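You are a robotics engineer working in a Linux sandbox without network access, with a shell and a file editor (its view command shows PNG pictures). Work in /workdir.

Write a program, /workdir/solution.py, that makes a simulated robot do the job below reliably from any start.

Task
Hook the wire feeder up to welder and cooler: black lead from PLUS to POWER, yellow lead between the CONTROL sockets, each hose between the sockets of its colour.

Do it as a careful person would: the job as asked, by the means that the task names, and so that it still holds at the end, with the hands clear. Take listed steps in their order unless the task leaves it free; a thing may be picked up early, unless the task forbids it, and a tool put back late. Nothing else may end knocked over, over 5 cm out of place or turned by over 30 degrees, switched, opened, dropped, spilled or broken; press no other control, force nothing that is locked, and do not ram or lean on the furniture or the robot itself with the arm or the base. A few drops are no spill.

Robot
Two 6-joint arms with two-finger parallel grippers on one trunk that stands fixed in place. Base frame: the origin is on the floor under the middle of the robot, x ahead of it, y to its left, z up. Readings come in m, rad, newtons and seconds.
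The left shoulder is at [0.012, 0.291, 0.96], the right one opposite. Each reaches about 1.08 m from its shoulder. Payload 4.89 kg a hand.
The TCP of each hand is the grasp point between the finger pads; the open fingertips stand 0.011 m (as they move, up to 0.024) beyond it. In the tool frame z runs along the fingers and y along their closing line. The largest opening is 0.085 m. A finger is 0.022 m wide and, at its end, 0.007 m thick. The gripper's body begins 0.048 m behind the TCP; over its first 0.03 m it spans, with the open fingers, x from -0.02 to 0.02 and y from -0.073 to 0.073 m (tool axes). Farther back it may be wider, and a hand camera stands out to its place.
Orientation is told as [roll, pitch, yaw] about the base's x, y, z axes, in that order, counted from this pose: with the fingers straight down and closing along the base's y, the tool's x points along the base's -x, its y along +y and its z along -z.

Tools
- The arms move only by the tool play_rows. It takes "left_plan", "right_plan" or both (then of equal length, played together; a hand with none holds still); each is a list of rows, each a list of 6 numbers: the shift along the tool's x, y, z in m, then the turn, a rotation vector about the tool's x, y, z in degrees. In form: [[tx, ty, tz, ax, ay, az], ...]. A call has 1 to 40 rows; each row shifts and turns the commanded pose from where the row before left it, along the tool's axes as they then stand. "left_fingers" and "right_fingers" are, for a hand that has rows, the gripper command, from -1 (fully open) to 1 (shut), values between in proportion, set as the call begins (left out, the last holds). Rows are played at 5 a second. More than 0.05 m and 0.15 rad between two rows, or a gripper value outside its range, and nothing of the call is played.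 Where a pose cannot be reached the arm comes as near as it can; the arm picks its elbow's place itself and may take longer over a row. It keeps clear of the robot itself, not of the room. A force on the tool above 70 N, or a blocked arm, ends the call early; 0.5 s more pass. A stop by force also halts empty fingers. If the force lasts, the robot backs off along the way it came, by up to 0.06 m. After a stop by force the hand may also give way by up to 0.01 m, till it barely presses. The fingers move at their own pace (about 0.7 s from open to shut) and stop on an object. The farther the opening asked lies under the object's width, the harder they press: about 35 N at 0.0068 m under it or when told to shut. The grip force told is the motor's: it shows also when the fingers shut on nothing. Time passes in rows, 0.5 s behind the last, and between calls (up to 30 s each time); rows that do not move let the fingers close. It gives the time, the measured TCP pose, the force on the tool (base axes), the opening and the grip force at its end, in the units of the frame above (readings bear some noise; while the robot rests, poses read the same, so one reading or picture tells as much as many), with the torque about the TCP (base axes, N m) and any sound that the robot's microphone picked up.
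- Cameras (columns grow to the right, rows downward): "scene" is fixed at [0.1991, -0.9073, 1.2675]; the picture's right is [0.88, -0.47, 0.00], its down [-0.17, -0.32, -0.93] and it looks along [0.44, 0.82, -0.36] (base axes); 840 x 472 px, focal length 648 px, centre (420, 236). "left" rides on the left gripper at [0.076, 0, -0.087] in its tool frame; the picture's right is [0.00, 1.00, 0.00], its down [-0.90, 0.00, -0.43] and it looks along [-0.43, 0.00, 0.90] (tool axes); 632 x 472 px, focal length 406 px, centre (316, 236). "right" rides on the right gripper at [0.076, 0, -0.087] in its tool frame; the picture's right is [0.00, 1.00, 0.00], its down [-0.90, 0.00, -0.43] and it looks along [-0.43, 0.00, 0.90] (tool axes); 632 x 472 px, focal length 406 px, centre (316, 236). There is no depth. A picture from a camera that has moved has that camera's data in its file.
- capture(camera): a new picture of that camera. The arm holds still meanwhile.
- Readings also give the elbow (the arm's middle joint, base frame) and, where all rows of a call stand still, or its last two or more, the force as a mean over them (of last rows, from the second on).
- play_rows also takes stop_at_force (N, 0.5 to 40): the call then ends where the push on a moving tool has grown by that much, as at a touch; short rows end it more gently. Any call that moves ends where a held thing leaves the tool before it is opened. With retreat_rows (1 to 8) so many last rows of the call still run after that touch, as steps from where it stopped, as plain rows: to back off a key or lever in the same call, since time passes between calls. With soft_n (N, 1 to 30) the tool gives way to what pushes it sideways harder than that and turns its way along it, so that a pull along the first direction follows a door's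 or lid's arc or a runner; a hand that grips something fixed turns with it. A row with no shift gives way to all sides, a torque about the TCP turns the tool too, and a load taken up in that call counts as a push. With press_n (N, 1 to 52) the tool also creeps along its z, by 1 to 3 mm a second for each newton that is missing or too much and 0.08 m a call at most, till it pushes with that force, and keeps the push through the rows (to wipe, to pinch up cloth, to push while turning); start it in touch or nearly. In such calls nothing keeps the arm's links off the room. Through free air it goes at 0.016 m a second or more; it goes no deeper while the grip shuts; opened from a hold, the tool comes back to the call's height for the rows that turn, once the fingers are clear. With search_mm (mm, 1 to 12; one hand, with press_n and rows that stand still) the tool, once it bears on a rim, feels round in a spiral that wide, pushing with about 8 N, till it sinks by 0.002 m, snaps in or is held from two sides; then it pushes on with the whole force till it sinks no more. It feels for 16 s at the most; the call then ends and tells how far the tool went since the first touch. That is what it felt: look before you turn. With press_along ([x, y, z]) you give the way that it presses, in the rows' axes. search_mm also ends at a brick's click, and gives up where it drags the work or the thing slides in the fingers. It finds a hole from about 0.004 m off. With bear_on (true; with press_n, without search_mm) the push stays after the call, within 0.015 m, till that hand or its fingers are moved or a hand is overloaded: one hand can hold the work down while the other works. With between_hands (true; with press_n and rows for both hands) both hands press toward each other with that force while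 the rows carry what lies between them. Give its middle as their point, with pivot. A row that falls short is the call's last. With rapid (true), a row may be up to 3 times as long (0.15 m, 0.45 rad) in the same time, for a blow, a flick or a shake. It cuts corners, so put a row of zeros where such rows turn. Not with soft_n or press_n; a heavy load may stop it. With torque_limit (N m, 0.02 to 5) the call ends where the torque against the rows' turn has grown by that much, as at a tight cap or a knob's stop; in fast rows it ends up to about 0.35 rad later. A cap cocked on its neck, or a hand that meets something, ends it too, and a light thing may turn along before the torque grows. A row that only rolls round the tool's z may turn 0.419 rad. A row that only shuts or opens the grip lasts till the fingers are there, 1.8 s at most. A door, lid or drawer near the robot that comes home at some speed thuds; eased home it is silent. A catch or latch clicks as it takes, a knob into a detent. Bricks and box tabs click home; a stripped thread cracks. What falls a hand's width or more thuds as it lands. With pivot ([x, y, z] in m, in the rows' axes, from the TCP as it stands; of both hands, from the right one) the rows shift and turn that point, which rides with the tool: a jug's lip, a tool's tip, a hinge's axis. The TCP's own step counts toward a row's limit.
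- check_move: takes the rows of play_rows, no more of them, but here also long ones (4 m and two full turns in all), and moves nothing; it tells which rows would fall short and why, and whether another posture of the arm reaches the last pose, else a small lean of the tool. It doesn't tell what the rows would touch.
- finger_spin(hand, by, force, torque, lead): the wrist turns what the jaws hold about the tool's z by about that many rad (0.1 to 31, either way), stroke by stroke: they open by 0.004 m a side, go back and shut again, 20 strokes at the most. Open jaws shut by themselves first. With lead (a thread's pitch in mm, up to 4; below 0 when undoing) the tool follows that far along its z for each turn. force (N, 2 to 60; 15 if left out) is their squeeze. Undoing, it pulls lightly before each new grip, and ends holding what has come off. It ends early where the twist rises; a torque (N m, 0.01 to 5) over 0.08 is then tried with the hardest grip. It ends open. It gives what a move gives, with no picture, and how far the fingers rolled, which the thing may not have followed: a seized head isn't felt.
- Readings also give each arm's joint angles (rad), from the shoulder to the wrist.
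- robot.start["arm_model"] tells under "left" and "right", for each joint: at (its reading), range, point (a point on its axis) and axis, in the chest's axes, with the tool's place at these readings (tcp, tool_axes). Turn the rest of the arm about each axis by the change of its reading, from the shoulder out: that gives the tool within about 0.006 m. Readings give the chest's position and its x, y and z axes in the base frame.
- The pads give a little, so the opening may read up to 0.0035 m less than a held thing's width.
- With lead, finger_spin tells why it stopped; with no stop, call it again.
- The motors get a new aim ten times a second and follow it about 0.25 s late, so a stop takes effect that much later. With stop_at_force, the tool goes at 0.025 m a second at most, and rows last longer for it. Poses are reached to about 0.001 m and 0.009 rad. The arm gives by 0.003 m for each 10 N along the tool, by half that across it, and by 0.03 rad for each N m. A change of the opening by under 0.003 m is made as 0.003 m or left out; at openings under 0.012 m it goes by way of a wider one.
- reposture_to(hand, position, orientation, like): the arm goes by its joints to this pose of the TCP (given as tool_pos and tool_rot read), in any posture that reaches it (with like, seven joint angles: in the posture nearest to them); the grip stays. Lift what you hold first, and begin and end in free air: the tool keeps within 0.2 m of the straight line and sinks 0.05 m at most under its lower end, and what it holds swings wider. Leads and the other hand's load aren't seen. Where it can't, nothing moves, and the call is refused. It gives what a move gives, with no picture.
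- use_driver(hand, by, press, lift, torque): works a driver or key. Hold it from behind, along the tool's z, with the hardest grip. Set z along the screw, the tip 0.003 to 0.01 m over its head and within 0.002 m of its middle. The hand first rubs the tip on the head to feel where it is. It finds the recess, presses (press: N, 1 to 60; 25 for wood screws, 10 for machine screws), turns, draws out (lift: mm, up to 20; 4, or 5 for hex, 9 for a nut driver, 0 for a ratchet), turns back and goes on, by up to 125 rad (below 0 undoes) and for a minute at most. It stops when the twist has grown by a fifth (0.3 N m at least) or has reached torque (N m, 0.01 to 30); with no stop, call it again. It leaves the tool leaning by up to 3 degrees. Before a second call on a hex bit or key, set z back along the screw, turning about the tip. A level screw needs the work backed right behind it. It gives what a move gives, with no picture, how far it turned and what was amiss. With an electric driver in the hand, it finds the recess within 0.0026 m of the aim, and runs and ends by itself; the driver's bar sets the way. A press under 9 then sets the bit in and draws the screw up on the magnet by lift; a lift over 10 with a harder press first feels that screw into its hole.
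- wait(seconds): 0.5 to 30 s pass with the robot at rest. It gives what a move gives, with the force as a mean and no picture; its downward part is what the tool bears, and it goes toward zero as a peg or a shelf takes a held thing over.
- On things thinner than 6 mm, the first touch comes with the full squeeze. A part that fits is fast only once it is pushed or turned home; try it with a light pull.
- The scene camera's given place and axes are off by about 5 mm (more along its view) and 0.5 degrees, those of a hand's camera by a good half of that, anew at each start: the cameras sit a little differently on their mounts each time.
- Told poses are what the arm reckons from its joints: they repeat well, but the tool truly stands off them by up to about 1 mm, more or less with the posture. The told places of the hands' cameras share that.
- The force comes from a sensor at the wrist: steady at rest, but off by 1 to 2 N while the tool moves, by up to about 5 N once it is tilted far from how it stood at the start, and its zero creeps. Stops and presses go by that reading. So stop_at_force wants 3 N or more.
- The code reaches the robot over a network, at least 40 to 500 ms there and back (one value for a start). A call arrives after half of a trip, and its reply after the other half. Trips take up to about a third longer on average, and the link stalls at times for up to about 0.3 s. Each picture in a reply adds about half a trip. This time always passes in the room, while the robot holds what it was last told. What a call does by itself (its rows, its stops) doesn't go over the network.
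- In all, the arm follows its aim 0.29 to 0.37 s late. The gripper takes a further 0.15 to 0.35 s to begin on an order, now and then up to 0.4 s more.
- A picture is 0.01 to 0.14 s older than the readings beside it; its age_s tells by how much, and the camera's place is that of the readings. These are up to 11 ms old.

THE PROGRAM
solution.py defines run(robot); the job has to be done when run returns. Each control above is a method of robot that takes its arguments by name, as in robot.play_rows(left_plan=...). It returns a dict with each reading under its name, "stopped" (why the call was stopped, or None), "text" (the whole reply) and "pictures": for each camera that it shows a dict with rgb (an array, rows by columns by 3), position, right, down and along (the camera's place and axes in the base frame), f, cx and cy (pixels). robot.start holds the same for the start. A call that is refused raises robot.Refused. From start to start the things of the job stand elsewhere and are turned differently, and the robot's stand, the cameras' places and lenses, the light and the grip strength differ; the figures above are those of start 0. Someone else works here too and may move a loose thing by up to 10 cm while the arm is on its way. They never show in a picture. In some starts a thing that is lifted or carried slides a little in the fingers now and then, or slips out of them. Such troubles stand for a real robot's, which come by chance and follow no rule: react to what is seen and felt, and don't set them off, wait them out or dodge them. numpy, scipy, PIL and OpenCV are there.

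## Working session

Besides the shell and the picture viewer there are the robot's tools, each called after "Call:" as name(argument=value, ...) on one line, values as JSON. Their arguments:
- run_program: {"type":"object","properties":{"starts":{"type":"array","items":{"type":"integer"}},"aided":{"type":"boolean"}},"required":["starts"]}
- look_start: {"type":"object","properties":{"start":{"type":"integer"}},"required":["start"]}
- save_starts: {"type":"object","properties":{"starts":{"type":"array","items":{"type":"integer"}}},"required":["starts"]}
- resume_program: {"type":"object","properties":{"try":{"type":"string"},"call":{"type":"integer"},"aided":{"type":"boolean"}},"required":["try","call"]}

Start 0 reads:
clock: 0.0
left_tool_pos: [0.5523, 0.0917, 1.0965]
left_tool_rot: [0.0, 0.0, -0.002]
left_force: [0.0, 0.0, 0.0]
left_ft_torque: [0.0, 0.0, 0.0]
left_opening: 0.0853
left_finger_force: 0.0
left_joint angles: [0.36, 0.204, 0.0, 1.463, 1.667, 1.571, 0.358]
left_elbow: [0.1378, 0.383, 1.376]
right_tool_pos: [0.4788, -0.3898, 1.122]
right_tool_rot: [0.0, -0.002, -0.002]
right_force: [0.0, 0.0, 0.0]
right_ft_torque: [0.0, 0.0, 0.0]
right_opening: 0.0853
right_finger_force: 0.0
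right_joint angles: [-0.253, -0.223, 0.0, 1.822, 1.6, 1.571, -0.251]
right_elbow: [-0.03, -0.3899, 1.374]
chest position: [-0.0002, 0.0, 0.96]
chest axes: [[1.0, -0.0002, 0.0], [0.0002, 1.0, 0.0], [0.0, 0.0, 1.0]]
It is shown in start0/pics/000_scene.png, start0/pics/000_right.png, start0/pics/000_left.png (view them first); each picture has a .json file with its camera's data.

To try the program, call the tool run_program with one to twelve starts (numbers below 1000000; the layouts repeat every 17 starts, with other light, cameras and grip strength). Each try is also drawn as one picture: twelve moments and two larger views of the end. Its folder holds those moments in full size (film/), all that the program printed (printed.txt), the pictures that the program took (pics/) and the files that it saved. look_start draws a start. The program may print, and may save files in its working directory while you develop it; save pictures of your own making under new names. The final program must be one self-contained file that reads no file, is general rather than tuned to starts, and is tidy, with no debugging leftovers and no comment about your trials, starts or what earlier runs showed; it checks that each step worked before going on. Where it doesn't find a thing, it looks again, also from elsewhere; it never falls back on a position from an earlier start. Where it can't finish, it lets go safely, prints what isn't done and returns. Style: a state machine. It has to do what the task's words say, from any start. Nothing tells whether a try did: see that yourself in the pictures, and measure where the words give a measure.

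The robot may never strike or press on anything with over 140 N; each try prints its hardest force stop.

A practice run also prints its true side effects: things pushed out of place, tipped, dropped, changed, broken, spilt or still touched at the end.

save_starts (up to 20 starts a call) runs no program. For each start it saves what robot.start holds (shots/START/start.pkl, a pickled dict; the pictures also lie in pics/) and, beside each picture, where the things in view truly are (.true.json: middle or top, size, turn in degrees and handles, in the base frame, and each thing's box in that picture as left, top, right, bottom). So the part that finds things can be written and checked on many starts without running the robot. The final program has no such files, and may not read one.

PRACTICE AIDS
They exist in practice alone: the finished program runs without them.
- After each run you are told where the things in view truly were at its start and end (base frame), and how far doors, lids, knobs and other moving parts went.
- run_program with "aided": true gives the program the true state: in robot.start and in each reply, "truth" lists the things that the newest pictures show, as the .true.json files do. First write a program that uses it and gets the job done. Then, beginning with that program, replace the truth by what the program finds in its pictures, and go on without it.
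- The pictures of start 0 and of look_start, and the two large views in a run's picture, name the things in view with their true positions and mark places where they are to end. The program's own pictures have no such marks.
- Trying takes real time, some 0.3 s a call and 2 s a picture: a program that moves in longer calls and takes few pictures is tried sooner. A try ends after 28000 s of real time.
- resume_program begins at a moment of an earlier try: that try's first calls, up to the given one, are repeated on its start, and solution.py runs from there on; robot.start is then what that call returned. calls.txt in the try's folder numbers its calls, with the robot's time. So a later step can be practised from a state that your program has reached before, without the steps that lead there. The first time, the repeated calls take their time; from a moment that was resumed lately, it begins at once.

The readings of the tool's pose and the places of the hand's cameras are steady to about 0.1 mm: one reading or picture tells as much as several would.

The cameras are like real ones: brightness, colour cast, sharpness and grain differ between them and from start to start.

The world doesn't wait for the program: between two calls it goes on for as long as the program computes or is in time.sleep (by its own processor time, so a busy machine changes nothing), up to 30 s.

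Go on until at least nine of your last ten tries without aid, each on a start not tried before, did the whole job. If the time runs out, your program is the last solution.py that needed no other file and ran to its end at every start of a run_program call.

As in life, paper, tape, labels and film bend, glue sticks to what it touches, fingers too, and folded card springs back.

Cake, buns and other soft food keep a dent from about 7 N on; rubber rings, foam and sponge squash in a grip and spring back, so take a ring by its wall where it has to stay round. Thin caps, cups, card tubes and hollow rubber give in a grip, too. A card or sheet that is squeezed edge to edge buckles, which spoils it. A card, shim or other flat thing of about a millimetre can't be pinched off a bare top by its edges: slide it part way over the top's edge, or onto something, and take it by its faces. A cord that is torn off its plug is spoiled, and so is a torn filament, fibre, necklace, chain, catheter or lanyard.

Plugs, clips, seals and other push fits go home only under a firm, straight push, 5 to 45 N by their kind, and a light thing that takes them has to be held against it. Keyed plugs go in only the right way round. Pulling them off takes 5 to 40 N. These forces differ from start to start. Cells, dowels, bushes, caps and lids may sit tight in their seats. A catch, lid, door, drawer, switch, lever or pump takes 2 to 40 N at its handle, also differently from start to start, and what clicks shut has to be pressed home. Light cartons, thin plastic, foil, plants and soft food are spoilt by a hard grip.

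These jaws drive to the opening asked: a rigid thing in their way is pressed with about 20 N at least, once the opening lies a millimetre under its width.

```bash
cd /workdir; ls -laR . | head -50; for f in start0/pics/*.json; do echo $f; cat $f; echo; done; nproc; free -g; python3 -V; pip list 2>/dev/null
```

```text
.:
total 16
drwxr-xr-x  4 agent agent 4096 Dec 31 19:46 .
drwxr-xr-x 22 root  root  4096 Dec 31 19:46 ..
drwxr-xr-x  2 agent agent 4096 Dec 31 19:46 pics
drwxr-xr-x  3 agent agent 4096 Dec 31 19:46 start0

./pics:
total 8
drwxr-xr-x 2 agent agent 4096 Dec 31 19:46 .
drwxr-xr-x 4 agent agent 4096 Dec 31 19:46 ..

./start0:
total 12
drwxr-xr-x 3 agent agent 4096 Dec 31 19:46 .
drwxr-xr-x 4 agent agent 4096 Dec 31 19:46 ..
drwxr-xr-x 2 agent agent 4096 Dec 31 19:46 pics

./start0/pics:
total 1480
drwxr-xr-x 2 agent agent   4096 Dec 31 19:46 .
drwxr-xr-x 3 agent agent   4096 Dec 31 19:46 ..
-rw-r--r-- 1 agent agent    197 Jan  1  1970 000_left.json
-rw-r--r-- 1 agent agent 482413 Jan  1  1970 000_left.png
-rw-r--r-- 1 agent agent    196 Jan  1  1970 000_right.json
-rw-r--r-- 1 agent agent 454040 Jan  1  1970 000_right.png
-rw-r--r-- 1 agent agent    196 Jan  1  1970 000_scene.json
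-rw-r--r-- 1 agent agent 554989 Jan  1  1970 000_scene.png
start0/pics/000_left.json
{"position": [0.4758, 0.0909, 1.1832], "right": [0.0011, 1.0, -0.0003], "down": [0.9031, -0.0008, 0.4295], "along": [0.4295, -0.0007, -0.9031], "f": 406.2, "cx": 316.0, "cy": 236.0, "age_s": 0.114}
start0/pics/000_right.json
{"position": [0.4012, -0.3901, 1.2083], "right": [0.0011, 1.0, -0.0005], "down": [0.902, -0.0007, 0.4317], "along": [0.4317, -0.0009, -0.902], "f": 406.2, "cx": 316.0, "cy": 236.0, "age_s": 0.134}
start0/pics/000_scene.json
{"position": [0.1991, -0.9073, 1.2675], "right": [0.8837, -0.468, 0.0], "down": [-0.1677, -0.3167, -0.9336], "along": [0.437, 0.825, -0.3584], "f": 648.4, "cx": 420.0, "cy": 236.0, "age_s": 0.115}
2
               total        used        free      shared  buff/cache   available
Mem:               3           0           3           0           0           3
Swap:              0           0           0
Python 3.13.15
```

View /workdir/start0/pics/000_scene.png

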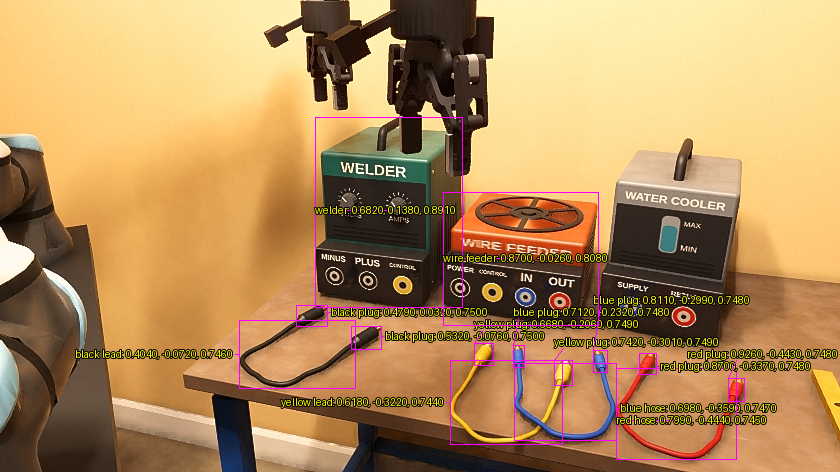

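View /workdir/start0/pics/000_left.png

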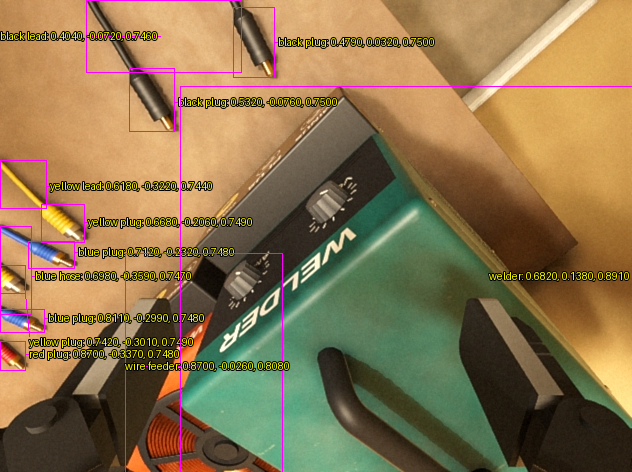

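View /workdir/start0/pics/000_right.png

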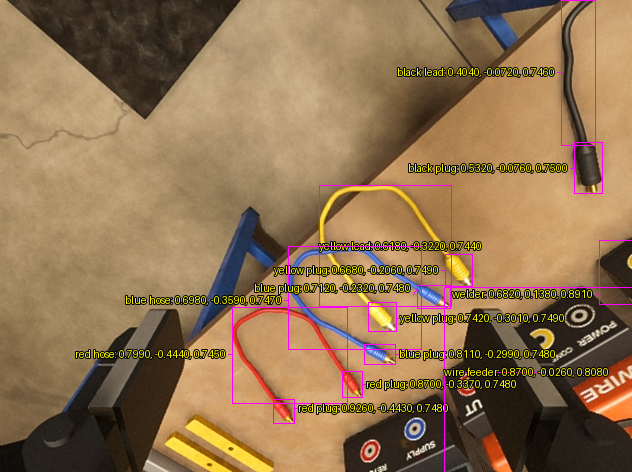

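Call:
save_starts(starts=[0,1,2,3,4,5,6,7,8,9,10,11,12,13,14,15,16])

```text
shots/0: start.pkl, pics/000_scene.true.json, pics/000_right.true.json, pics/000_left.true.json
shots/1: start.pkl, pics/000_scene.true.json, pics/000_right.true.json, pics/000_left.true.json
shots/2: start.pkl, pics/000_scene.true.json, pics/000_right.true.json, pics/000_left.true.json
shots/3: start.pkl, pics/000_scene.true.json, pics/000_right.true.json, pics/000_left.true.json
shots/4: start.pkl, pics/000_scene.true.json, pics/000_right.true.json, pics/000_left.true.json
shots/5: start.pkl, pics/000_scene.true.json, pics/000_right.true.json, pics/000_left.true.json
shots/6: start.pkl, pics/000_scene.true.json, pics/000_right.true.json, pics/000_left.true.json
shots/7: start.pkl, pics/000_scene.true.json, pics/000_right.true.json, pics/000_left.true.json
shots/8: start.pkl, pics/000_scene.true.json, pics/000_right.true.json, pics/000_left.true.json
shots/9: start.pkl, pics/000_scene.true.json, pics/000_right.true.json, pics/000_left.true.json
shots/10: start.pkl, pics/000_scene.true.json, pics/000_right.true.json, pics/000_left.true.json
shots/11: start.pkl, pics/000_scene.true.json, pics/000_right.true.json, pics/000_left.true.json
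shots/12: start.pkl, pics/000_scene.true.json, pics/000_right.true.json, pics/000_left.true.json
shots/13: start.pkl, pics/000_scene.true.json, pics/000_right.true.json, pics/000_left.true.json
shots/14: start.pkl, pics/000_scene.true.json, pics/000_right.true.json, pics/000_left.true.json
shots/15: start.pkl, pics/000_scene.true.json, pics/000_right.true.json, pics/000_left.true.json
shots/16: start.pkl, pics/000_scene.true.json, pics/000_right.true.json, pics/000_left.true.json
```

```bash
cd /workdir; ls -la shots/0 shots/0/pics; cat shots/0/pics/000_scene.true.json; python3 -c "
import pickle
s=pickle.load(open('shots/0/start.pkl','rb'))
for k,v in s.items():
    if k=='pictures':
        for c,p in v.items(): print(c,{a:(b if a!='rgb' else b.shape) for a,b in p.items()})
    else: print(k,v)
"; python3 -c "import cv2,scipy,numpy,PIL;print(cv2.__version__,scipy.__version__,numpy.__version__,PIL.__version__)"; python3 -c "import matplotlib" ; python3 -c "import torch"; python3 -c "import sklearn"; which gcc g++ cc; lscpu | head -20
```

```text
shots/0:
total 2928
drwxr-xr-x  3 agent agent    4096 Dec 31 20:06 .
drwxr-xr-x 19 agent agent    4096 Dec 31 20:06 ..
drwxr-xr-x  2 agent agent    4096 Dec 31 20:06 pics
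-rw-r--r--  1 agent agent 2983892 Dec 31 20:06 start.pkl

shots/0/pics:
total 1516
drwxr-xr-x 2 agent agent   4096 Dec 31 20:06 .
drwxr-xr-x 3 agent agent   4096 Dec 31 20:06 ..
-rw-r--r-- 1 agent agent    197 Jan  1  1970 000_left.json
-rw-r--r-- 1 agent agent 489830 Jan  1  1970 000_left.png
-rw-r--r-- 1 agent agent   2490 Jan  1  1970 000_left.true.json
-rw-r--r-- 1 agent agent    196 Jan  1  1970 000_right.json
-rw-r--r-- 1 agent agent 458287 Jan  1  1970 000_right.png
-rw-r--r-- 1 agent agent   2545 Jan  1  1970 000_right.true.json
-rw-r--r-- 1 agent agent    196 Jan  1  1970 000_scene.json
-rw-r--r-- 1 agent agent 567705 Jan  1  1970 000_scene.png
-rw-r--r-- 1 agent agent   2576 Jan  1  1970 000_scene.true.json
{"time_s": 0.0, "things": [{"name": "black lead", "centre": [0.404, -0.072, 0.746], "corners": [[0.343, -0.045, 0.744], [0.377, -0.135, 0.744], [0.505, -0.09, 0.75], [0.452, 0.018, 0.75]], "top_z": 0.751, "box": [239, 320, 355, 388]}, {"name": "black plug", "centre": [0.479, 0.032, 0.75], "size": [0.021, 0.021, 0.064], "yaw": -64.0, "tilt": 90, "foot_top_z": [0.74, 0.761], "box": [296, 305, 327, 326]}, {"name": "black plug", "centre": [0.532, -0.076, 0.75], "size": [0.021, 0.021, 0.064], "yaw": -64.0, "tilt": 90, "foot_top_z": [0.74, 0.761], "box": [351, 326, 381, 349]}, {"name": "yellow lead", "centre": [0.618, -0.322, 0.744], "corners": [[0.557, -0.308, 0.743], [0.603, -0.385, 0.743], [0.723, -0.316, 0.749], [0.649, -0.221, 0.749]], "top_z": 0.75, "box": [450, 360, 562, 444]}, {"name": "yellow plug", "centre": [0.668, -0.206, 0.749], "size": [0.019, 0.019, 0.052], "yaw": -51.0, "tilt": 90, "foot_top_z": [0.74, 0.759], "box": [474, 343, 493, 365]}, {"name": "yellow plug", "centre": [0.742, -0.301, 0.749], "size": [0.019, 0.019, 0.052], "yaw": -50.0, "tilt":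 90, "foot_top_z": [0.74, 0.759], "box": [554, 360, 572, 385]}, {"name": "blue hose", "centre": [0.698, -0.359, 0.747], "corners": [[0.699, -0.252, 0.748], [0.641, -0.394, 0.75], [0.697, -0.425, 0.746], [0.797, -0.319, 0.748]], "top_z": 0.75, "box": [514, 363, 616, 440]}, {"name": "blue plug", "centre": [0.712, -0.232, 0.748], "size": [0.016, 0.016, 0.052], "yaw": -34.0, "tilt": 90, "foot_top_z": [0.74, 0.756], "box": [513, 345, 524, 367]}, {"name": "blue plug", "centre": [0.811, -0.299, 0.748], "size": [0.016, 0.016, 0.052], "yaw": -34.0, "tilt": 90, "foot_top_z": [0.74, 0.756], "box": [593, 350, 607, 372]}, {"name": "red hose", "centre": [0.799, -0.444, 0.745], "corners": [[0.737, -0.431, 0.743], [0.764, -0.506, 0.743], [0.905, -0.454, 0.748], [0.849, -0.348, 0.748]], "top_z": 0.748, "box": [616, 368, 736, 459]}, {"name": "red plug", "centre": [0.87, -0.337, 0.748], "size": [0.016, 0.016, 0.052], "yaw": -61.0, "tilt": 90, "foot_top_z": [0.74, 0.756], "box": [639, 353, 656, 374]}, {"name": "red plug", "centre": [0.926, -0.443, 0.748], "size": [0.016, 0.016, 0.052], "yaw": -62.0, "tilt": 90, "foot_top_z": [0.74, 0.756], "box": [728, 378, 744, 401]}, {"name": "welder", "centre": [0.682, 0.138, 0.891], "size": [0.2, 0.27, 0.303], "yaw": -45.0, "tilt": 0, "foot_top_z": [0.74, 1.043], "box": [315, 117, 462, 307]}, {"name": "wire feeder", "centre": [0.87, -0.026, 0.808], "size": [0.23, 0.27, 0.136], "yaw": -47.0, "tilt": 0, "foot_top_z": [0.74, 0.876], "box": [443, 192, 598, 325]}]}stopped None
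text clock: 0.0
left_tool_pos: [0.5523, 0.0917, 1.0965]
left_tool_rot: [0.0, 0.0, -0.002]
left_force: [0.0, 0.0, 0.0]
left_ft_torque: [0.0, 0.0, 0.0]
left_opening: 0.0853
left_finger_force: 0.0
left_joint angles: [0.36, 0.204, 0.0, 1.463, 1.667, 1.571, 0.358]
left_elbow: [0.1378, 0.383, 1.376]
right_tool_pos: [0.4788, -0.3898, 1.122]
right_tool_rot: [0.0, -0.002, -0.002]
right_force: [0.0, 0.0, 0.0]
right_ft_torque: [0.0, 0.0, 0.0]
right_opening: 0.0853
right_finger_force: 0.0
right_joint angles: [-0.253, -0.223, 0.0, 1.822, 1.6, 1.571, -0.251]
right_elbow: [-0.03, -0.3899, 1.374]
chest position: [-0.0002, 0.0, 0.96]
chest axes: [[1.0, -0.0002, 0.0], [0.0002, 1.0, 0.0], [0.0, 0.0, 1.0]]
clock 0.0
left_tool_pos [0.5523, 0.0917, 1.0965]
left_tool_rot [0.0, 0.0, -0.002]
left_force [0.0, 0.0, 0.0]
left_ft_torque [0.0, 0.0, 0.0]
left_opening 0.0853
left_finger_force 0.0
left_joint angles [0.36, 0.204, 0.0, 1.463, 1.667, 1.571, 0.358]
left_elbow [0.1378, 0.383, 1.376]
right_tool_pos [0.4788, -0.3898, 1.122]
right_tool_rot [0.0, -0.002, -0.002]
right_force [0.0, 0.0, 0.0]
right_ft_torque [0.0, 0.0, 0.0]
right_opening 0.0853
right_finger_force 0.0
right_joint angles [-0.253, -0.223, 0.0, 1.822, 1.6, 1.571, -0.251]
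right_elbow [-0.03, -0.3899, 1.374]
chest position [-0.0002, 0.0, 0.96]
chest axes [[1.0, -0.0002, 0.0], [0.0002, 1.0, 0.0], [0.0, 0.0, 1.0]]
scene {'position': array([ 0.1991, -0.9073,  1.2675]), 'right': array([ 0.8837, -0.468 ,  0.    ]), 'down': array([-0.1677, -0.3167, -0.9336]), 'along': array([ 0.437 ,  0.825 , -0.3584]), 'f': 648.4, 'cx': 420.0, 'cy': 236.0, 'age_s': 0.115, 'rgb': (472, 840, 3)}
right {'position': array([ 0.4012, -0.3901,  1.2083]), 'right': array([ 1.1e-03,  1.0e+00, -5.0e-04]), 'down': array([ 9.020e-01, -7.000e-04,  4.317e-01]), 'along': array([ 4.317e-01, -9.000e-04, -9.020e-01]), 'f': 406.2, 'cx': 316.0, 'cy': 236.0, 'age_s': 0.134, 'rgb': (472, 632, 3)}
left {'position': array([0.4758, 0.0909, 1.1832]), 'right': array([ 1.1e-03,  1.0e+00, -3.0e-04]), 'down': array([ 9.031e-01, -8.000e-04,  4.295e-01]), 'along': array([ 4.295e-01, -7.000e-04, -9.031e-01]), 'f': 406.2, 'cx': 316.0, 'cy': 236.0, 'age_s': 0.114, 'rgb': (472, 632, 3)}
arm_model {'left': {'at': [0.35919, 0.20455, 0.0, 1.46259, 1.66661, 1.5708, 0.35814], 'range': [[-2.96706, 2.96706], [-1.65806, 1.95477], [0.0, 0.0], [0.03491, 2.86234], [-1.15192, 4.76475], [-2.96706, 2.96706], [-3.05433, 3.05433]], 'point': [[0.06, 0.42, 0.0], [0.0115, 0.2908, 0.0], [0.0115, 0.2908, 0.0], [0.1384, 0.3831, 0.4161], [0.5037, 0.246, 0.3785], [0.459, 0.1271, 0.3785], [0.5526, 0.0919, 0.2784]], 'axis': [[0.0, 0.0, -1.0], [0.3515, 0.9362, 0.0], [0.0, 0.0, 0.0], [0.3515, 0.9362, 0.0], [-0.3515, -0.9362, 0.0], [0.9362, -0.3515, -0.0005], [0.0004, -0.0002, 1.0]], 'slides': [False, False, False, False, False, False, False], 'tcp': [0.5525, 0.092, 0.1364], 'tool_axes': [[-1.0, 0.0011, 0.0005], [0.0011, 1.0, 0.0002], [-0.0004, 0.0002, -1.0]]}, 'right': {'at': [-0.25255, -0.2234, 0.0, 1.82143, 1.59994, 1.57062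, -0.2515], 'range': [[-2.96706, 2.96706], [-1.65806, 1.95477], [0.0, 0.0], [0.03491, 2.86234], [-1.15192, 4.76475], [-2.96706, 2.96706], [-3.05433, 3.05433]], 'point': [[0.06, -0.42, 0.0], [0.0945, -0.2864, 0.0], [0.0945, -0.2864, 0.0], [-0.0294, -0.3897, 0.4144], [0.35, -0.4876, 0.4038], [0.3817, -0.3646, 0.4038], [0.4788, -0.3897, 0.304]], 'axis': [[0.0, 0.0, 1.0], [0.2499, 0.9683, 0.0], [0.0, 0.0, 0.0], [0.2499, 0.9683, 0.0], [-0.2499, -0.9683, 0.0], [-0.9683, 0.2499, -0.002], [0.0019, -0.0003, -1.0]], 'slides': [False, False, False, False, False, False, False], 'tcp': [0.479, -0.3897, 0.1619], 'tool_axes': [[-1.0, 0.0012, -0.0019], [0.0012, 1.0, -0.0003], [0.0019, -0.0003, -1.0]]}}
4.12.0 1.16.1 2.3.5 12.3.0Traceback (most recent call last):
  File "<string>", line 1, in <module>
    import matplotlib
ModuleNotFoundError: No module named 'matplotlib'
Traceback (most recent call last):
  File "<string>", line 1, in <module>
    import torch
ModuleNotFoundError: No module named 'torch'
Traceback (most recent call last):
  File "<string>", line 1, in <module>
    import sklearn
ModuleNotFoundError: No module named 'sklearn'
which: no gcc in (/usr/local/sbin:/usr/local/bin:/usr/sbin:/usr/bin:/sbin:/bin)
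which: no g++ in (/usr/local/sbin:/usr/local/bin:/usr/sbin:/usr/bin:/sbin:/bin)
which: no cc in (/usr/local/sbin:/usr/local/bin:/usr/sbin:/usr/bin:/sbin:/bin)
bash: lscpu: command not found
```

```bash
cd /workdir; mkdir -p dev view; cat > dev/sheet.py <<'E'
import pickle,cv2,numpy as np,json
for g,ss in enumerate([range(0,6),range(6,12),range(12,17)]):
    ims=[]
    for s in ss:
        d=pickle.load(open(f'shots/{s}/start.pkl','rb'))
        im=d['pictures']['scene']['rgb'][:,:,::-1].copy()
        im=cv2.resize(im,(840,472))
        cv2.putText(im,str(s),(10,30),0,1,(0,0,255),2)
        ims.append(im)
    while len(ims)<6: ims.append(ims[0]*0)
    cv2.imwrite(f'view/sheet{g}.png',np.vstack([np.hstack(ims[i:i+2]) for i in (0,2,4)]))
for s in range(17):
    d=pickle.load(open(f'shots/{s}/start.pkl','rb'))
    th={}
    for c in ('scene','left','right'):
        for t in json.load(open(f'shots/{s}/pics/000_{c}.true.json'))['things']:
            th[(t['name'],tuple(t['centre']))]=t
    p=d['pictures']
    print(s,'chest',d['chest position'],'L',d['left_tool_pos'],'R',d['right_tool_pos'],'cam',p['scene']['position'],p['scene']['along'],p['scene']['f'],p['scene']['rgb'].shape,p['left']['f'],p['left']['rgb'].shape)
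    for k,t in th.items():
        if 'size' in t: print('    ',t['name'],t['centre'],t['size'],t['yaw'],t['tilt'])
E
python3 dev/sheet.py
```

```text
0 chest [-0.0002, 0.0, 0.96] L [0.5523, 0.0917, 1.0965] R [0.4788, -0.3898, 1.122] cam [ 0.1991 -0.9073  1.2675] [ 0.437   0.825  -0.3584] 648.4 (472, 840, 3) 406.2 (472, 632, 3)
     black plug [0.479, 0.032, 0.75] [0.021, 0.021, 0.064] -64.0 90
     black plug [0.532, -0.076, 0.75] [0.021, 0.021, 0.064] -64.0 90
     yellow plug [0.668, -0.206, 0.749] [0.019, 0.019, 0.052] -51.0 90
     yellow plug [0.742, -0.301, 0.749] [0.019, 0.019, 0.052] -50.0 90
     blue plug [0.712, -0.232, 0.748] [0.016, 0.016, 0.052] -34.0 90
     blue plug [0.811, -0.299, 0.748] [0.016, 0.016, 0.052] -34.0 90
     red plug [0.87, -0.337, 0.748] [0.016, 0.016, 0.052] -61.0 90
     red plug [0.926, -0.443, 0.748] [0.016, 0.016, 0.052] -62.0 90
     welder [0.682, 0.138, 0.891] [0.2, 0.27, 0.303] -45.0 0
     wire feeder [0.87, -0.026, 0.808] [0.23, 0.27, 0.136] -47.0 0
1 chest [0.0001, 0.0001, 0.96] L [0.5516, 0.1015, 1.1331] R [0.4777, -0.3818, 1.0721] cam [ 0.1757 -0.8678  1.0924] [ 0.4474  0.8741 -0.1893] 648.4 (472, 840, 3) 406.2 (472, 632, 3)
     black plug [0.484, -0.018, 0.75] [0.021, 0.021, 0.064] -40.0 90
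     black plug [0.576, -0.095, 0.75] [0.021, 0.021, 0.064] -40.0 90
     yellow plug [0.669, -0.082, 0.749] [0.019, 0.019, 0.052] -42.0 90
     yellow plug [0.759, -0.162, 0.749] [0.019, 0.019, 0.052] -43.0 90
     blue plug [0.689, -0.131, 0.748] [0.016, 0.016, 0.052] -27.0 90
     blue plug [0.797, -0.19, 0.748] [0.016, 0.016, 0.052] -28.0 90
     red plug [0.78, -0.277, 0.75] [0.016, 0.016, 0.052] -111.0 85
     red plug [0.746, -0.359, 0.748] [0.016, 0.016, 0.052] -97.0 90
     welder [0.698, 0.226, 0.891] [0.2, 0.27, 0.303] -40.0 0
2 chest [-0.0001, 0.0, 0.9599] L [0.6265, 0.1817, 1.0816] R [0.5674, -0.4342, 1.1321] cam [ 0.7881 -0.9696  1.0926] [-0.1473  0.9667 -0.2093] 623.1 (472, 840, 3) 406.2 (472, 632, 3)
     black plug [0.448, 0.123, 0.75] [0.021, 0.021, 0.064] -54.0 90
     black plug [0.514, 0.044, 0.75] [0.021, 0.021, 0.064] -47.0 90
     yellow plug [0.59, 0.01, 0.749] [0.019, 0.019, 0.052] -68.0 90
     yellow plug [0.636, -0.101, 0.749] [0.019, 0.019, 0.052] -66.0 90
     blue plug [0.732, -0.164, 0.748] [0.016, 0.016, 0.052] -45.0 90
     blue plug [0.817, -0.249, 0.748] [0.016, 0.016, 0.052] -45.0 90
     red plug [0.885, -0.206, 0.748] [0.016, 0.016, 0.052] -49.0 90
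     red plug [0.964, -0.297, 0.748] [0.016, 0.016, 0.052] -49.0 90
     welder [0.689, 0.21, 0.891] [0.2, 0.27, 0.303] -43.0 0
     wire feeder [0.864, 0.037, 0.808] [0.23, 0.27, 0.136] -47.0 0
3 chest [-0.0001, 0.0001, 0.9601] L [0.5606, -0.006, 1.068] R [0.5214, -0.3931, 1.0966] cam [ 0.0779 -0.8369  1.2045] [ 0.5889  0.7373 -0.3311] 648.4 (472, 840, 3) 406.2 (472, 632, 3)
     black plug [0.489, 0.006, 0.75] [0.021, 0.021, 0.064] -45.0 90
     black plug [0.573, -0.08, 0.75] [0.021, 0.021, 0.064] -45.0 90
     yellow plug [0.617, -0.126, 0.749] [0.019, 0.019, 0.052] -32.0 90
     yellow plug [0.718, -0.19, 0.749] [0.019, 0.019, 0.052] -32.0 90
     blue plug [0.744, -0.261, 0.748] [0.016, 0.016, 0.052] -33.0 90
     blue plug [0.845, -0.327, 0.748] [0.016, 0.016, 0.052] -33.0 90
     red plug [0.813, -0.411, 0.748] [0.016, 0.016, 0.052] -38.0 90
     red plug [0.908, -0.484, 0.748] [0.016, 0.016, 0.052] -37.0 90
     welder [0.717, 0.097, 0.891] [0.2, 0.27, 0.303] -45.0 0
     wire feeder [0.876, -0.078, 0.808] [0.23, 0.27, 0.136] -47.0 0
4 chest [-0.0001, -0.0001, 0.9601] L [0.4727, 0.0378, 1.1377] R [0.5065, -0.3388, 1.134] cam [ 0.1506 -0.8167  1.2165] [ 0.4549  0.8108 -0.3684] 634.6 (472, 840, 3) 406.2 (472, 632, 3)
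     black plug [0.474, -0.067, 0.75] [0.021, 0.021, 0.064] -16.0 90
     black plug [0.586, -0.093, 0.751] [0.021, 0.021, 0.064] -14.0 89
     yellow plug [0.566, -0.046, 0.749] [0.019, 0.019, 0.052] -47.0 90
     yellow plug [0.647, -0.138, 0.749] [0.019, 0.019, 0.052] -49.0 90
     blue plug [0.712, -0.151, 0.748] [0.016, 0.016, 0.052] -65.0 90
     blue plug [0.765, -0.262, 0.748] [0.016, 0.016, 0.052] -65.0 90
     red plug [0.648, -0.253, 0.749] [0.016, 0.016, 0.052] -40.0 86
     red plug [0.755, -0.382, 0.748] [0.016, 0.016, 0.052] -57.0 90
     welder [0.631, 0.172, 0.891] [0.2, 0.27, 0.303] -40.0 0
5 chest [0.0001, 0.0001, 0.9599] L [0.5561, 0.0717, 1.109] R [0.5273, -0.3482, 1.1582] cam [ 0.3408 -0.8964  1.2248] [ 0.2826  0.8975 -0.3387] 609.9 (472, 840, 3) 406.2 (472, 632, 3)
     black plug [0.433, 0.117, 0.75] [0.021, 0.021, 0.064] -28.0 90
     black plug [0.539, 0.06, 0.75] [0.021, 0.021, 0.064] -28.0 90
     yellow plug [0.599, 0.023, 0.749] [0.019, 0.019, 0.052] -44.0 90
     yellow plug [0.685, -0.061, 0.749] [0.019, 0.019, 0.052] -44.0 90
     blue plug [0.719, -0.146, 0.748] [0.016, 0.016, 0.052] -58.0 90
     blue plug [0.782, -0.248, 0.748] [0.016, 0.016, 0.052] -58.0 90
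     red plug [0.844, -0.264, 0.748] [0.016, 0.016, 0.052] -75.0 90
     red plug [0.876, -0.38, 0.748] [0.016, 0.016, 0.052] -74.0 90
     welder [0.677, 0.21, 0.891] [0.2, 0.27, 0.303] -43.0 0
     wire feeder [0.879, 0.069, 0.808] [0.23, 0.27, 0.136] -46.0 0
6 chest [0.0001, 0.0001, 0.96] L [0.5519, 0.0988, 1.1206] R [0.5327, -0.3565, 1.0685] cam [ 0.6749 -1.0171  1.1293] [ 0.0049  0.9671 -0.2543] 606.5 (472, 840, 3) 406.2 (472, 632, 3)
     black plug [0.491, 0.035, 0.75] [0.021, 0.021, 0.064] -58.0 90
     black plug [0.555, -0.066, 0.75] [0.021, 0.021, 0.064] -58.0 90
     yellow plug [0.648, -0.033, 0.749] [0.019, 0.019, 0.052] -51.0 90
     yellow plug [0.724, -0.126, 0.749] [0.019, 0.019, 0.052] -51.0 90
     blue plug [0.756, -0.193, 0.748] [0.016, 0.016, 0.052] -56.0 90
     blue plug [0.823, -0.293, 0.748] [0.016, 0.016, 0.052] -56.0 90
     red plug [0.908, -0.277, 0.748] [0.016, 0.016, 0.052] -40.0 90
     red plug [1.0, -0.354, 0.748] [0.016, 0.016, 0.052] -40.0 90
     welder [0.707, 0.191, 0.891] [0.2, 0.27, 0.303] -30.0 0
7 chest [-0.0002, -0.0001, 0.96] L [0.4699, 0.064, 1.1513] R [0.5486, -0.4526, 1.0911] cam [ 0.3047 -0.9096  1.1621] [ 0.308   0.9001 -0.3083] 648.4 (472, 840, 3) 406.2 (472, 632, 3)
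     black plug [0.467, 0.092, 0.75] [0.021, 0.021, 0.064] -19.0 90
     black plug [0.581, 0.053, 0.75] [0.021, 0.021, 0.064] -19.0 90
     yellow plug [0.648, -0.136, 0.749] [0.019, 0.019, 0.052] -43.0 90
     yellow plug [0.735, -0.219, 0.749] [0.019, 0.019, 0.052] -43.0 90
     blue plug [0.708, -0.134, 0.748] [0.016, 0.016, 0.052] -46.0 90
     blue plug [0.789, -0.222, 0.748] [0.016, 0.016, 0.052] -47.0 90
     red plug [0.677, -0.254, 0.75] [0.016, 0.016, 0.052] -39.0 82
     red plug [0.778, -0.326, 0.748] [0.016, 0.016, 0.052] -37.0 90
     welder [0.69, 0.206, 0.891] [0.2, 0.27, 0.303] -45.0 0
8 chest [-0.0001, 0.0001, 0.96] L [0.5565, 0.0688, 1.0693] R [0.5564, -0.3988, 1.1382] cam [ 0.1264 -0.6778  1.4978] [ 0.5128  0.541  -0.6666] 648.4 (472, 840, 3) 406.2 (472, 632, 3)
     black plug [0.399, 0.0, 0.75] [0.021, 0.021, 0.064] -49.0 90
     black plug [0.478, -0.09, 0.75] [0.021, 0.021, 0.064] -49.0 90
     yellow plug [0.562, -0.08, 0.749] [0.019, 0.019, 0.052] -23.0 90
     yellow plug [0.672, -0.127, 0.749] [0.019, 0.019, 0.052] -23.0 90
     blue plug [0.764, -0.209, 0.748] [0.016, 0.016, 0.052] -32.0 90
     blue plug [0.889, -0.306, 0.748] [0.016, 0.016, 0.052] -47.0 90
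     red plug [0.867, -0.287, 0.748] [0.016, 0.016, 0.052] -89.0 90
     red plug [0.851, -0.417, 0.748] [0.016, 0.016, 0.052] -92.0 90
     welder [0.655, 0.186, 0.891] [0.2, 0.27, 0.303] -43.0 0
     wire feeder [0.819, -0.003, 0.808] [0.23, 0.27, 0.136] -45.0 0
9 chest [-0.0, 0.0001, 0.9599] L [0.5319, 0.1763, 1.0701] R [0.6311, -0.4236, 1.0795] cam [ 0.5907 -0.9556  1.1011] [ 0.0682  0.9723 -0.2237] 619.2 (472, 840, 3) 406.2 (472, 632, 3)
     black plug [0.59, 0.071, 0.75] [0.021, 0.021, 0.064] -53.0 90
     black plug [0.663, -0.024, 0.75] [0.021, 0.021, 0.064] -53.0 90
     yellow plug [0.606, 0.011, 0.749] [0.019, 0.019, 0.052] -33.0 90
     yellow plug [0.707, -0.053, 0.75] [0.019, 0.019, 0.052] -32.0 87
     blue plug [0.778, -0.072, 0.748] [0.016, 0.016, 0.052] -69.0 90
     blue plug [0.826, -0.186, 0.748] [0.016, 0.016, 0.052] -71.0 90
     red plug [0.897, -0.226, 0.748] [0.016, 0.016, 0.052] -80.0 90
     red plug [0.917, -0.344, 0.748] [0.016, 0.016, 0.052] -80.0 90
     welder [0.736, 0.261, 0.891] [0.2, 0.27, 0.303] -42.0 0
10 chest [0.0001, -0.0, 0.9601] L [0.466, 0.0862, 1.1527] R [0.5702, -0.4971, 1.1576] cam [ 0.239  -0.9795  1.2221] [ 0.3661  0.8711 -0.3274] 648.4 (472, 840, 3) 406.2 (472, 632, 3)
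     black plug [0.417, 0.084, 0.75] [0.021, 0.021, 0.064] -74.0 90
     black plug [0.451, -0.032, 0.75] [0.021, 0.021, 0.064] -74.0 90
     yellow plug [0.64, -0.119, 0.749] [0.019, 0.019, 0.052] -79.0 90
     yellow plug [0.65, -0.251, 0.75] [0.019, 0.019, 0.052] -86.0 87
     blue plug [0.698, -0.166, 0.748] [0.016, 0.016, 0.052] -54.0 90
     blue plug [0.765, -0.266, 0.748] [0.016, 0.016, 0.052] -53.0 90
     red plug [0.882, -0.319, 0.748] [0.016, 0.016, 0.052] -66.0 90
     red plug [0.931, -0.428, 0.748] [0.016, 0.016, 0.052] -66.0 90
     welder [0.648, 0.184, 0.891] [0.2, 0.27, 0.303] -40.0 0
11 chest [-0.0, 0.0002, 0.9599] L [0.4701, 0.0639, 1.1235] R [0.5828, -0.3905, 1.0833] cam [ 0.5109 -0.3021  1.8528] [ 0.1498  0.2769 -0.9491] 648.4 (472, 840, 3) 406.2 (472, 632, 3)
     black plug [0.478, 0.057, 0.75] [0.021, 0.021, 0.064] -49.0 90
     black plug [0.556, -0.034, 0.75] [0.021, 0.021, 0.064] -49.0 90
     yellow plug [0.623, -0.052, 0.75] [0.019, 0.019, 0.052] -25.0 87
     yellow plug [0.731, -0.109, 0.749] [0.019, 0.019, 0.052] -29.0 90
     blue plug [0.688, -0.077, 0.748] [0.016, 0.016, 0.052] -64.0 90
     blue plug [0.735, -0.189, 0.749] [0.016, 0.016, 0.052] -66.0 87
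     red plug [0.924, -0.312, 0.748] [0.016, 0.016, 0.052] -50.0 90
     red plug [1.002, -0.403, 0.748] [0.016, 0.016, 0.052] -50.0 90
     welder [0.712, 0.164, 0.891] [0.2, 0.27, 0.303] -48.0 0
12 chest [0.0001, 0.0002, 0.96] L [0.4683, 0.0741, 1.1321] R [0.5995, -0.5331, 1.0987] cam [ 0.4928 -1.0613  1.1629] [ 0.1922  0.9462 -0.2602] 648.4 (472, 840, 3) 406.2 (472, 632, 3)
     black plug [0.543, -0.009, 0.75] [0.021, 0.021, 0.064] -59.0 90
     black plug [0.605, -0.112, 0.75] [0.021, 0.021, 0.064] -59.0 90
     yellow plug [0.736, -0.125, 0.749] [0.019, 0.019, 0.052] -55.0 90
     yellow plug [0.805, -0.224, 0.749] [0.019, 0.019, 0.052] -55.0 90
     blue plug [0.777, -0.173, 0.748] [0.016, 0.016, 0.052] -51.0 90
     blue plug [0.852, -0.266, 0.748] [0.016, 0.016, 0.052] -51.0 90
     red plug [0.938, -0.316, 0.748] [0.016, 0.016, 0.052] -65.0 90
     red plug [0.989, -0.425, 0.748] [0.016, 0.016, 0.052] -65.0 90
     welder [0.721, 0.173, 0.891] [0.2, 0.27, 0.303] -41.0 0
13 chest [-0.0, -0.0001, 0.9601] L [0.472, 0.0494, 1.1229] R [0.597, -0.4689, 1.1473] cam [ 0.2754 -0.8976  1.1547] [ 0.3883  0.8803 -0.2725] 648.4 (472, 840, 3) 406.2 (472, 632, 3)
     black plug [0.466, 0.07, 0.75] [0.021, 0.021, 0.064] -33.0 90
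     black plug [0.567, 0.005, 0.75] [0.021, 0.021, 0.064] -33.0 90
     yellow plug [0.621, -0.05, 0.749] [0.019, 0.019, 0.052] -57.0 90
     yellow plug [0.686, -0.151, 0.749] [0.019, 0.019, 0.052] -57.0 90
     blue plug [0.735, -0.191, 0.748] [0.016, 0.016, 0.052] -41.0 90
     blue plug [0.824, -0.272, 0.748] [0.016, 0.016, 0.052] -41.0 90
     red plug [0.794, -0.234, 0.748] [0.016, 0.016, 0.052] -50.0 90
     red plug [0.863, -0.325, 0.748] [0.016, 0.016, 0.052] -47.0 90
     welder [0.704, 0.197, 0.891] [0.2, 0.27, 0.303] -30.0 0
14 chest [-0.0, 0.0003, 0.9601] L [0.4684, 0.0721, 1.1386] R [0.6137, -0.4156, 1.1215] cam [ 0.9039 -0.8812  1.4647] [-0.2144  0.7343 -0.644 ] 454.6 (472, 840, 3) 406.2 (472, 632, 3)
     black plug [0.474, 0.074, 0.75] [0.021, 0.021, 0.064] -45.0 90
     black plug [0.559, -0.01, 0.75] [0.021, 0.021, 0.064] -45.0 90
     yellow plug [0.629, -0.013, 0.749] [0.019, 0.019, 0.052] -44.0 90
     yellow plug [0.715, -0.096, 0.749] [0.019, 0.019, 0.052] -44.0 90
     blue plug [0.759, -0.163, 0.748] [0.016, 0.016, 0.052] -53.0 90
     blue plug [0.831, -0.259, 0.748] [0.016, 0.016, 0.052] -53.0 90
     red plug [0.882, -0.364, 0.748] [0.016, 0.016, 0.052] -7.0 90
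     red plug [1.001, -0.378, 0.748] [0.016, 0.016, 0.052] -6.0 90
     welder [0.711, 0.17, 0.891] [0.2, 0.27, 0.303] -43.0 0
15 chest [0.0003, -0.0001, 0.96] L [0.4697, 0.0648, 1.1513] R [0.546, -0.344, 1.0655] cam [ 0.3052 -0.9097  1.1364] [ 0.3971  0.889  -0.2281] 648.4 (472, 840, 3) 406.2 (472, 632, 3)
     black plug [0.533, 0.17, 0.75] [0.021, 0.021, 0.064] -71.0 90
     black plug [0.573, 0.056, 0.75] [0.021, 0.021, 0.064] -71.0 90
     yellow plug [0.674, 0.038, 0.749] [0.019, 0.019, 0.052] -57.0 90
     yellow plug [0.739, -0.063, 0.749] [0.019, 0.019, 0.052] -57.0 90
     blue plug [0.806, -0.124, 0.748] [0.016, 0.016, 0.052] -73.0 90
     blue plug [0.84, -0.239, 0.748] [0.016, 0.016, 0.052] -73.0 90
     red plug [0.932, -0.259, 0.748] [0.016, 0.016, 0.052] -67.0 90
     red plug [0.979, -0.369, 0.748] [0.016, 0.016, 0.052] -67.0 90
16 chest [0.0001, 0.0001, 0.96] L [0.4703, 0.0566, 1.1222] R [0.5037, -0.4425, 1.1206] cam [ 0.2119 -0.8963  1.1433] [ 0.383  0.884 -0.268] 648.4 (472, 840, 3) 406.2 (472, 632, 3)
     black plug [0.394, 0.105, 0.75] [0.021, 0.021, 0.064] -16.0 90
     black plug [0.509, 0.073, 0.75] [0.021, 0.021, 0.064] -15.0 90
     yellow plug [0.538, -0.075, 0.749] [0.019, 0.019, 0.052] -42.0 90
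     yellow plug [0.627, -0.156, 0.749] [0.019, 0.019, 0.052] -42.0 90
     blue plug [0.679, -0.167, 0.748] [0.016, 0.016, 0.052] -56.0 90
     blue plug [0.745, -0.257, 0.748] [0.016, 0.016, 0.052] -54.0 88
     red plug [0.72, -0.229, 0.748] [0.016, 0.016, 0.052] -41.0 90
     red plug [0.811, -0.307, 0.748] [0.016, 0.016, 0.052] -41.0 90
     welder [0.668, 0.188, 0.891] [0.2, 0.27, 0.303] -46.0 0
```

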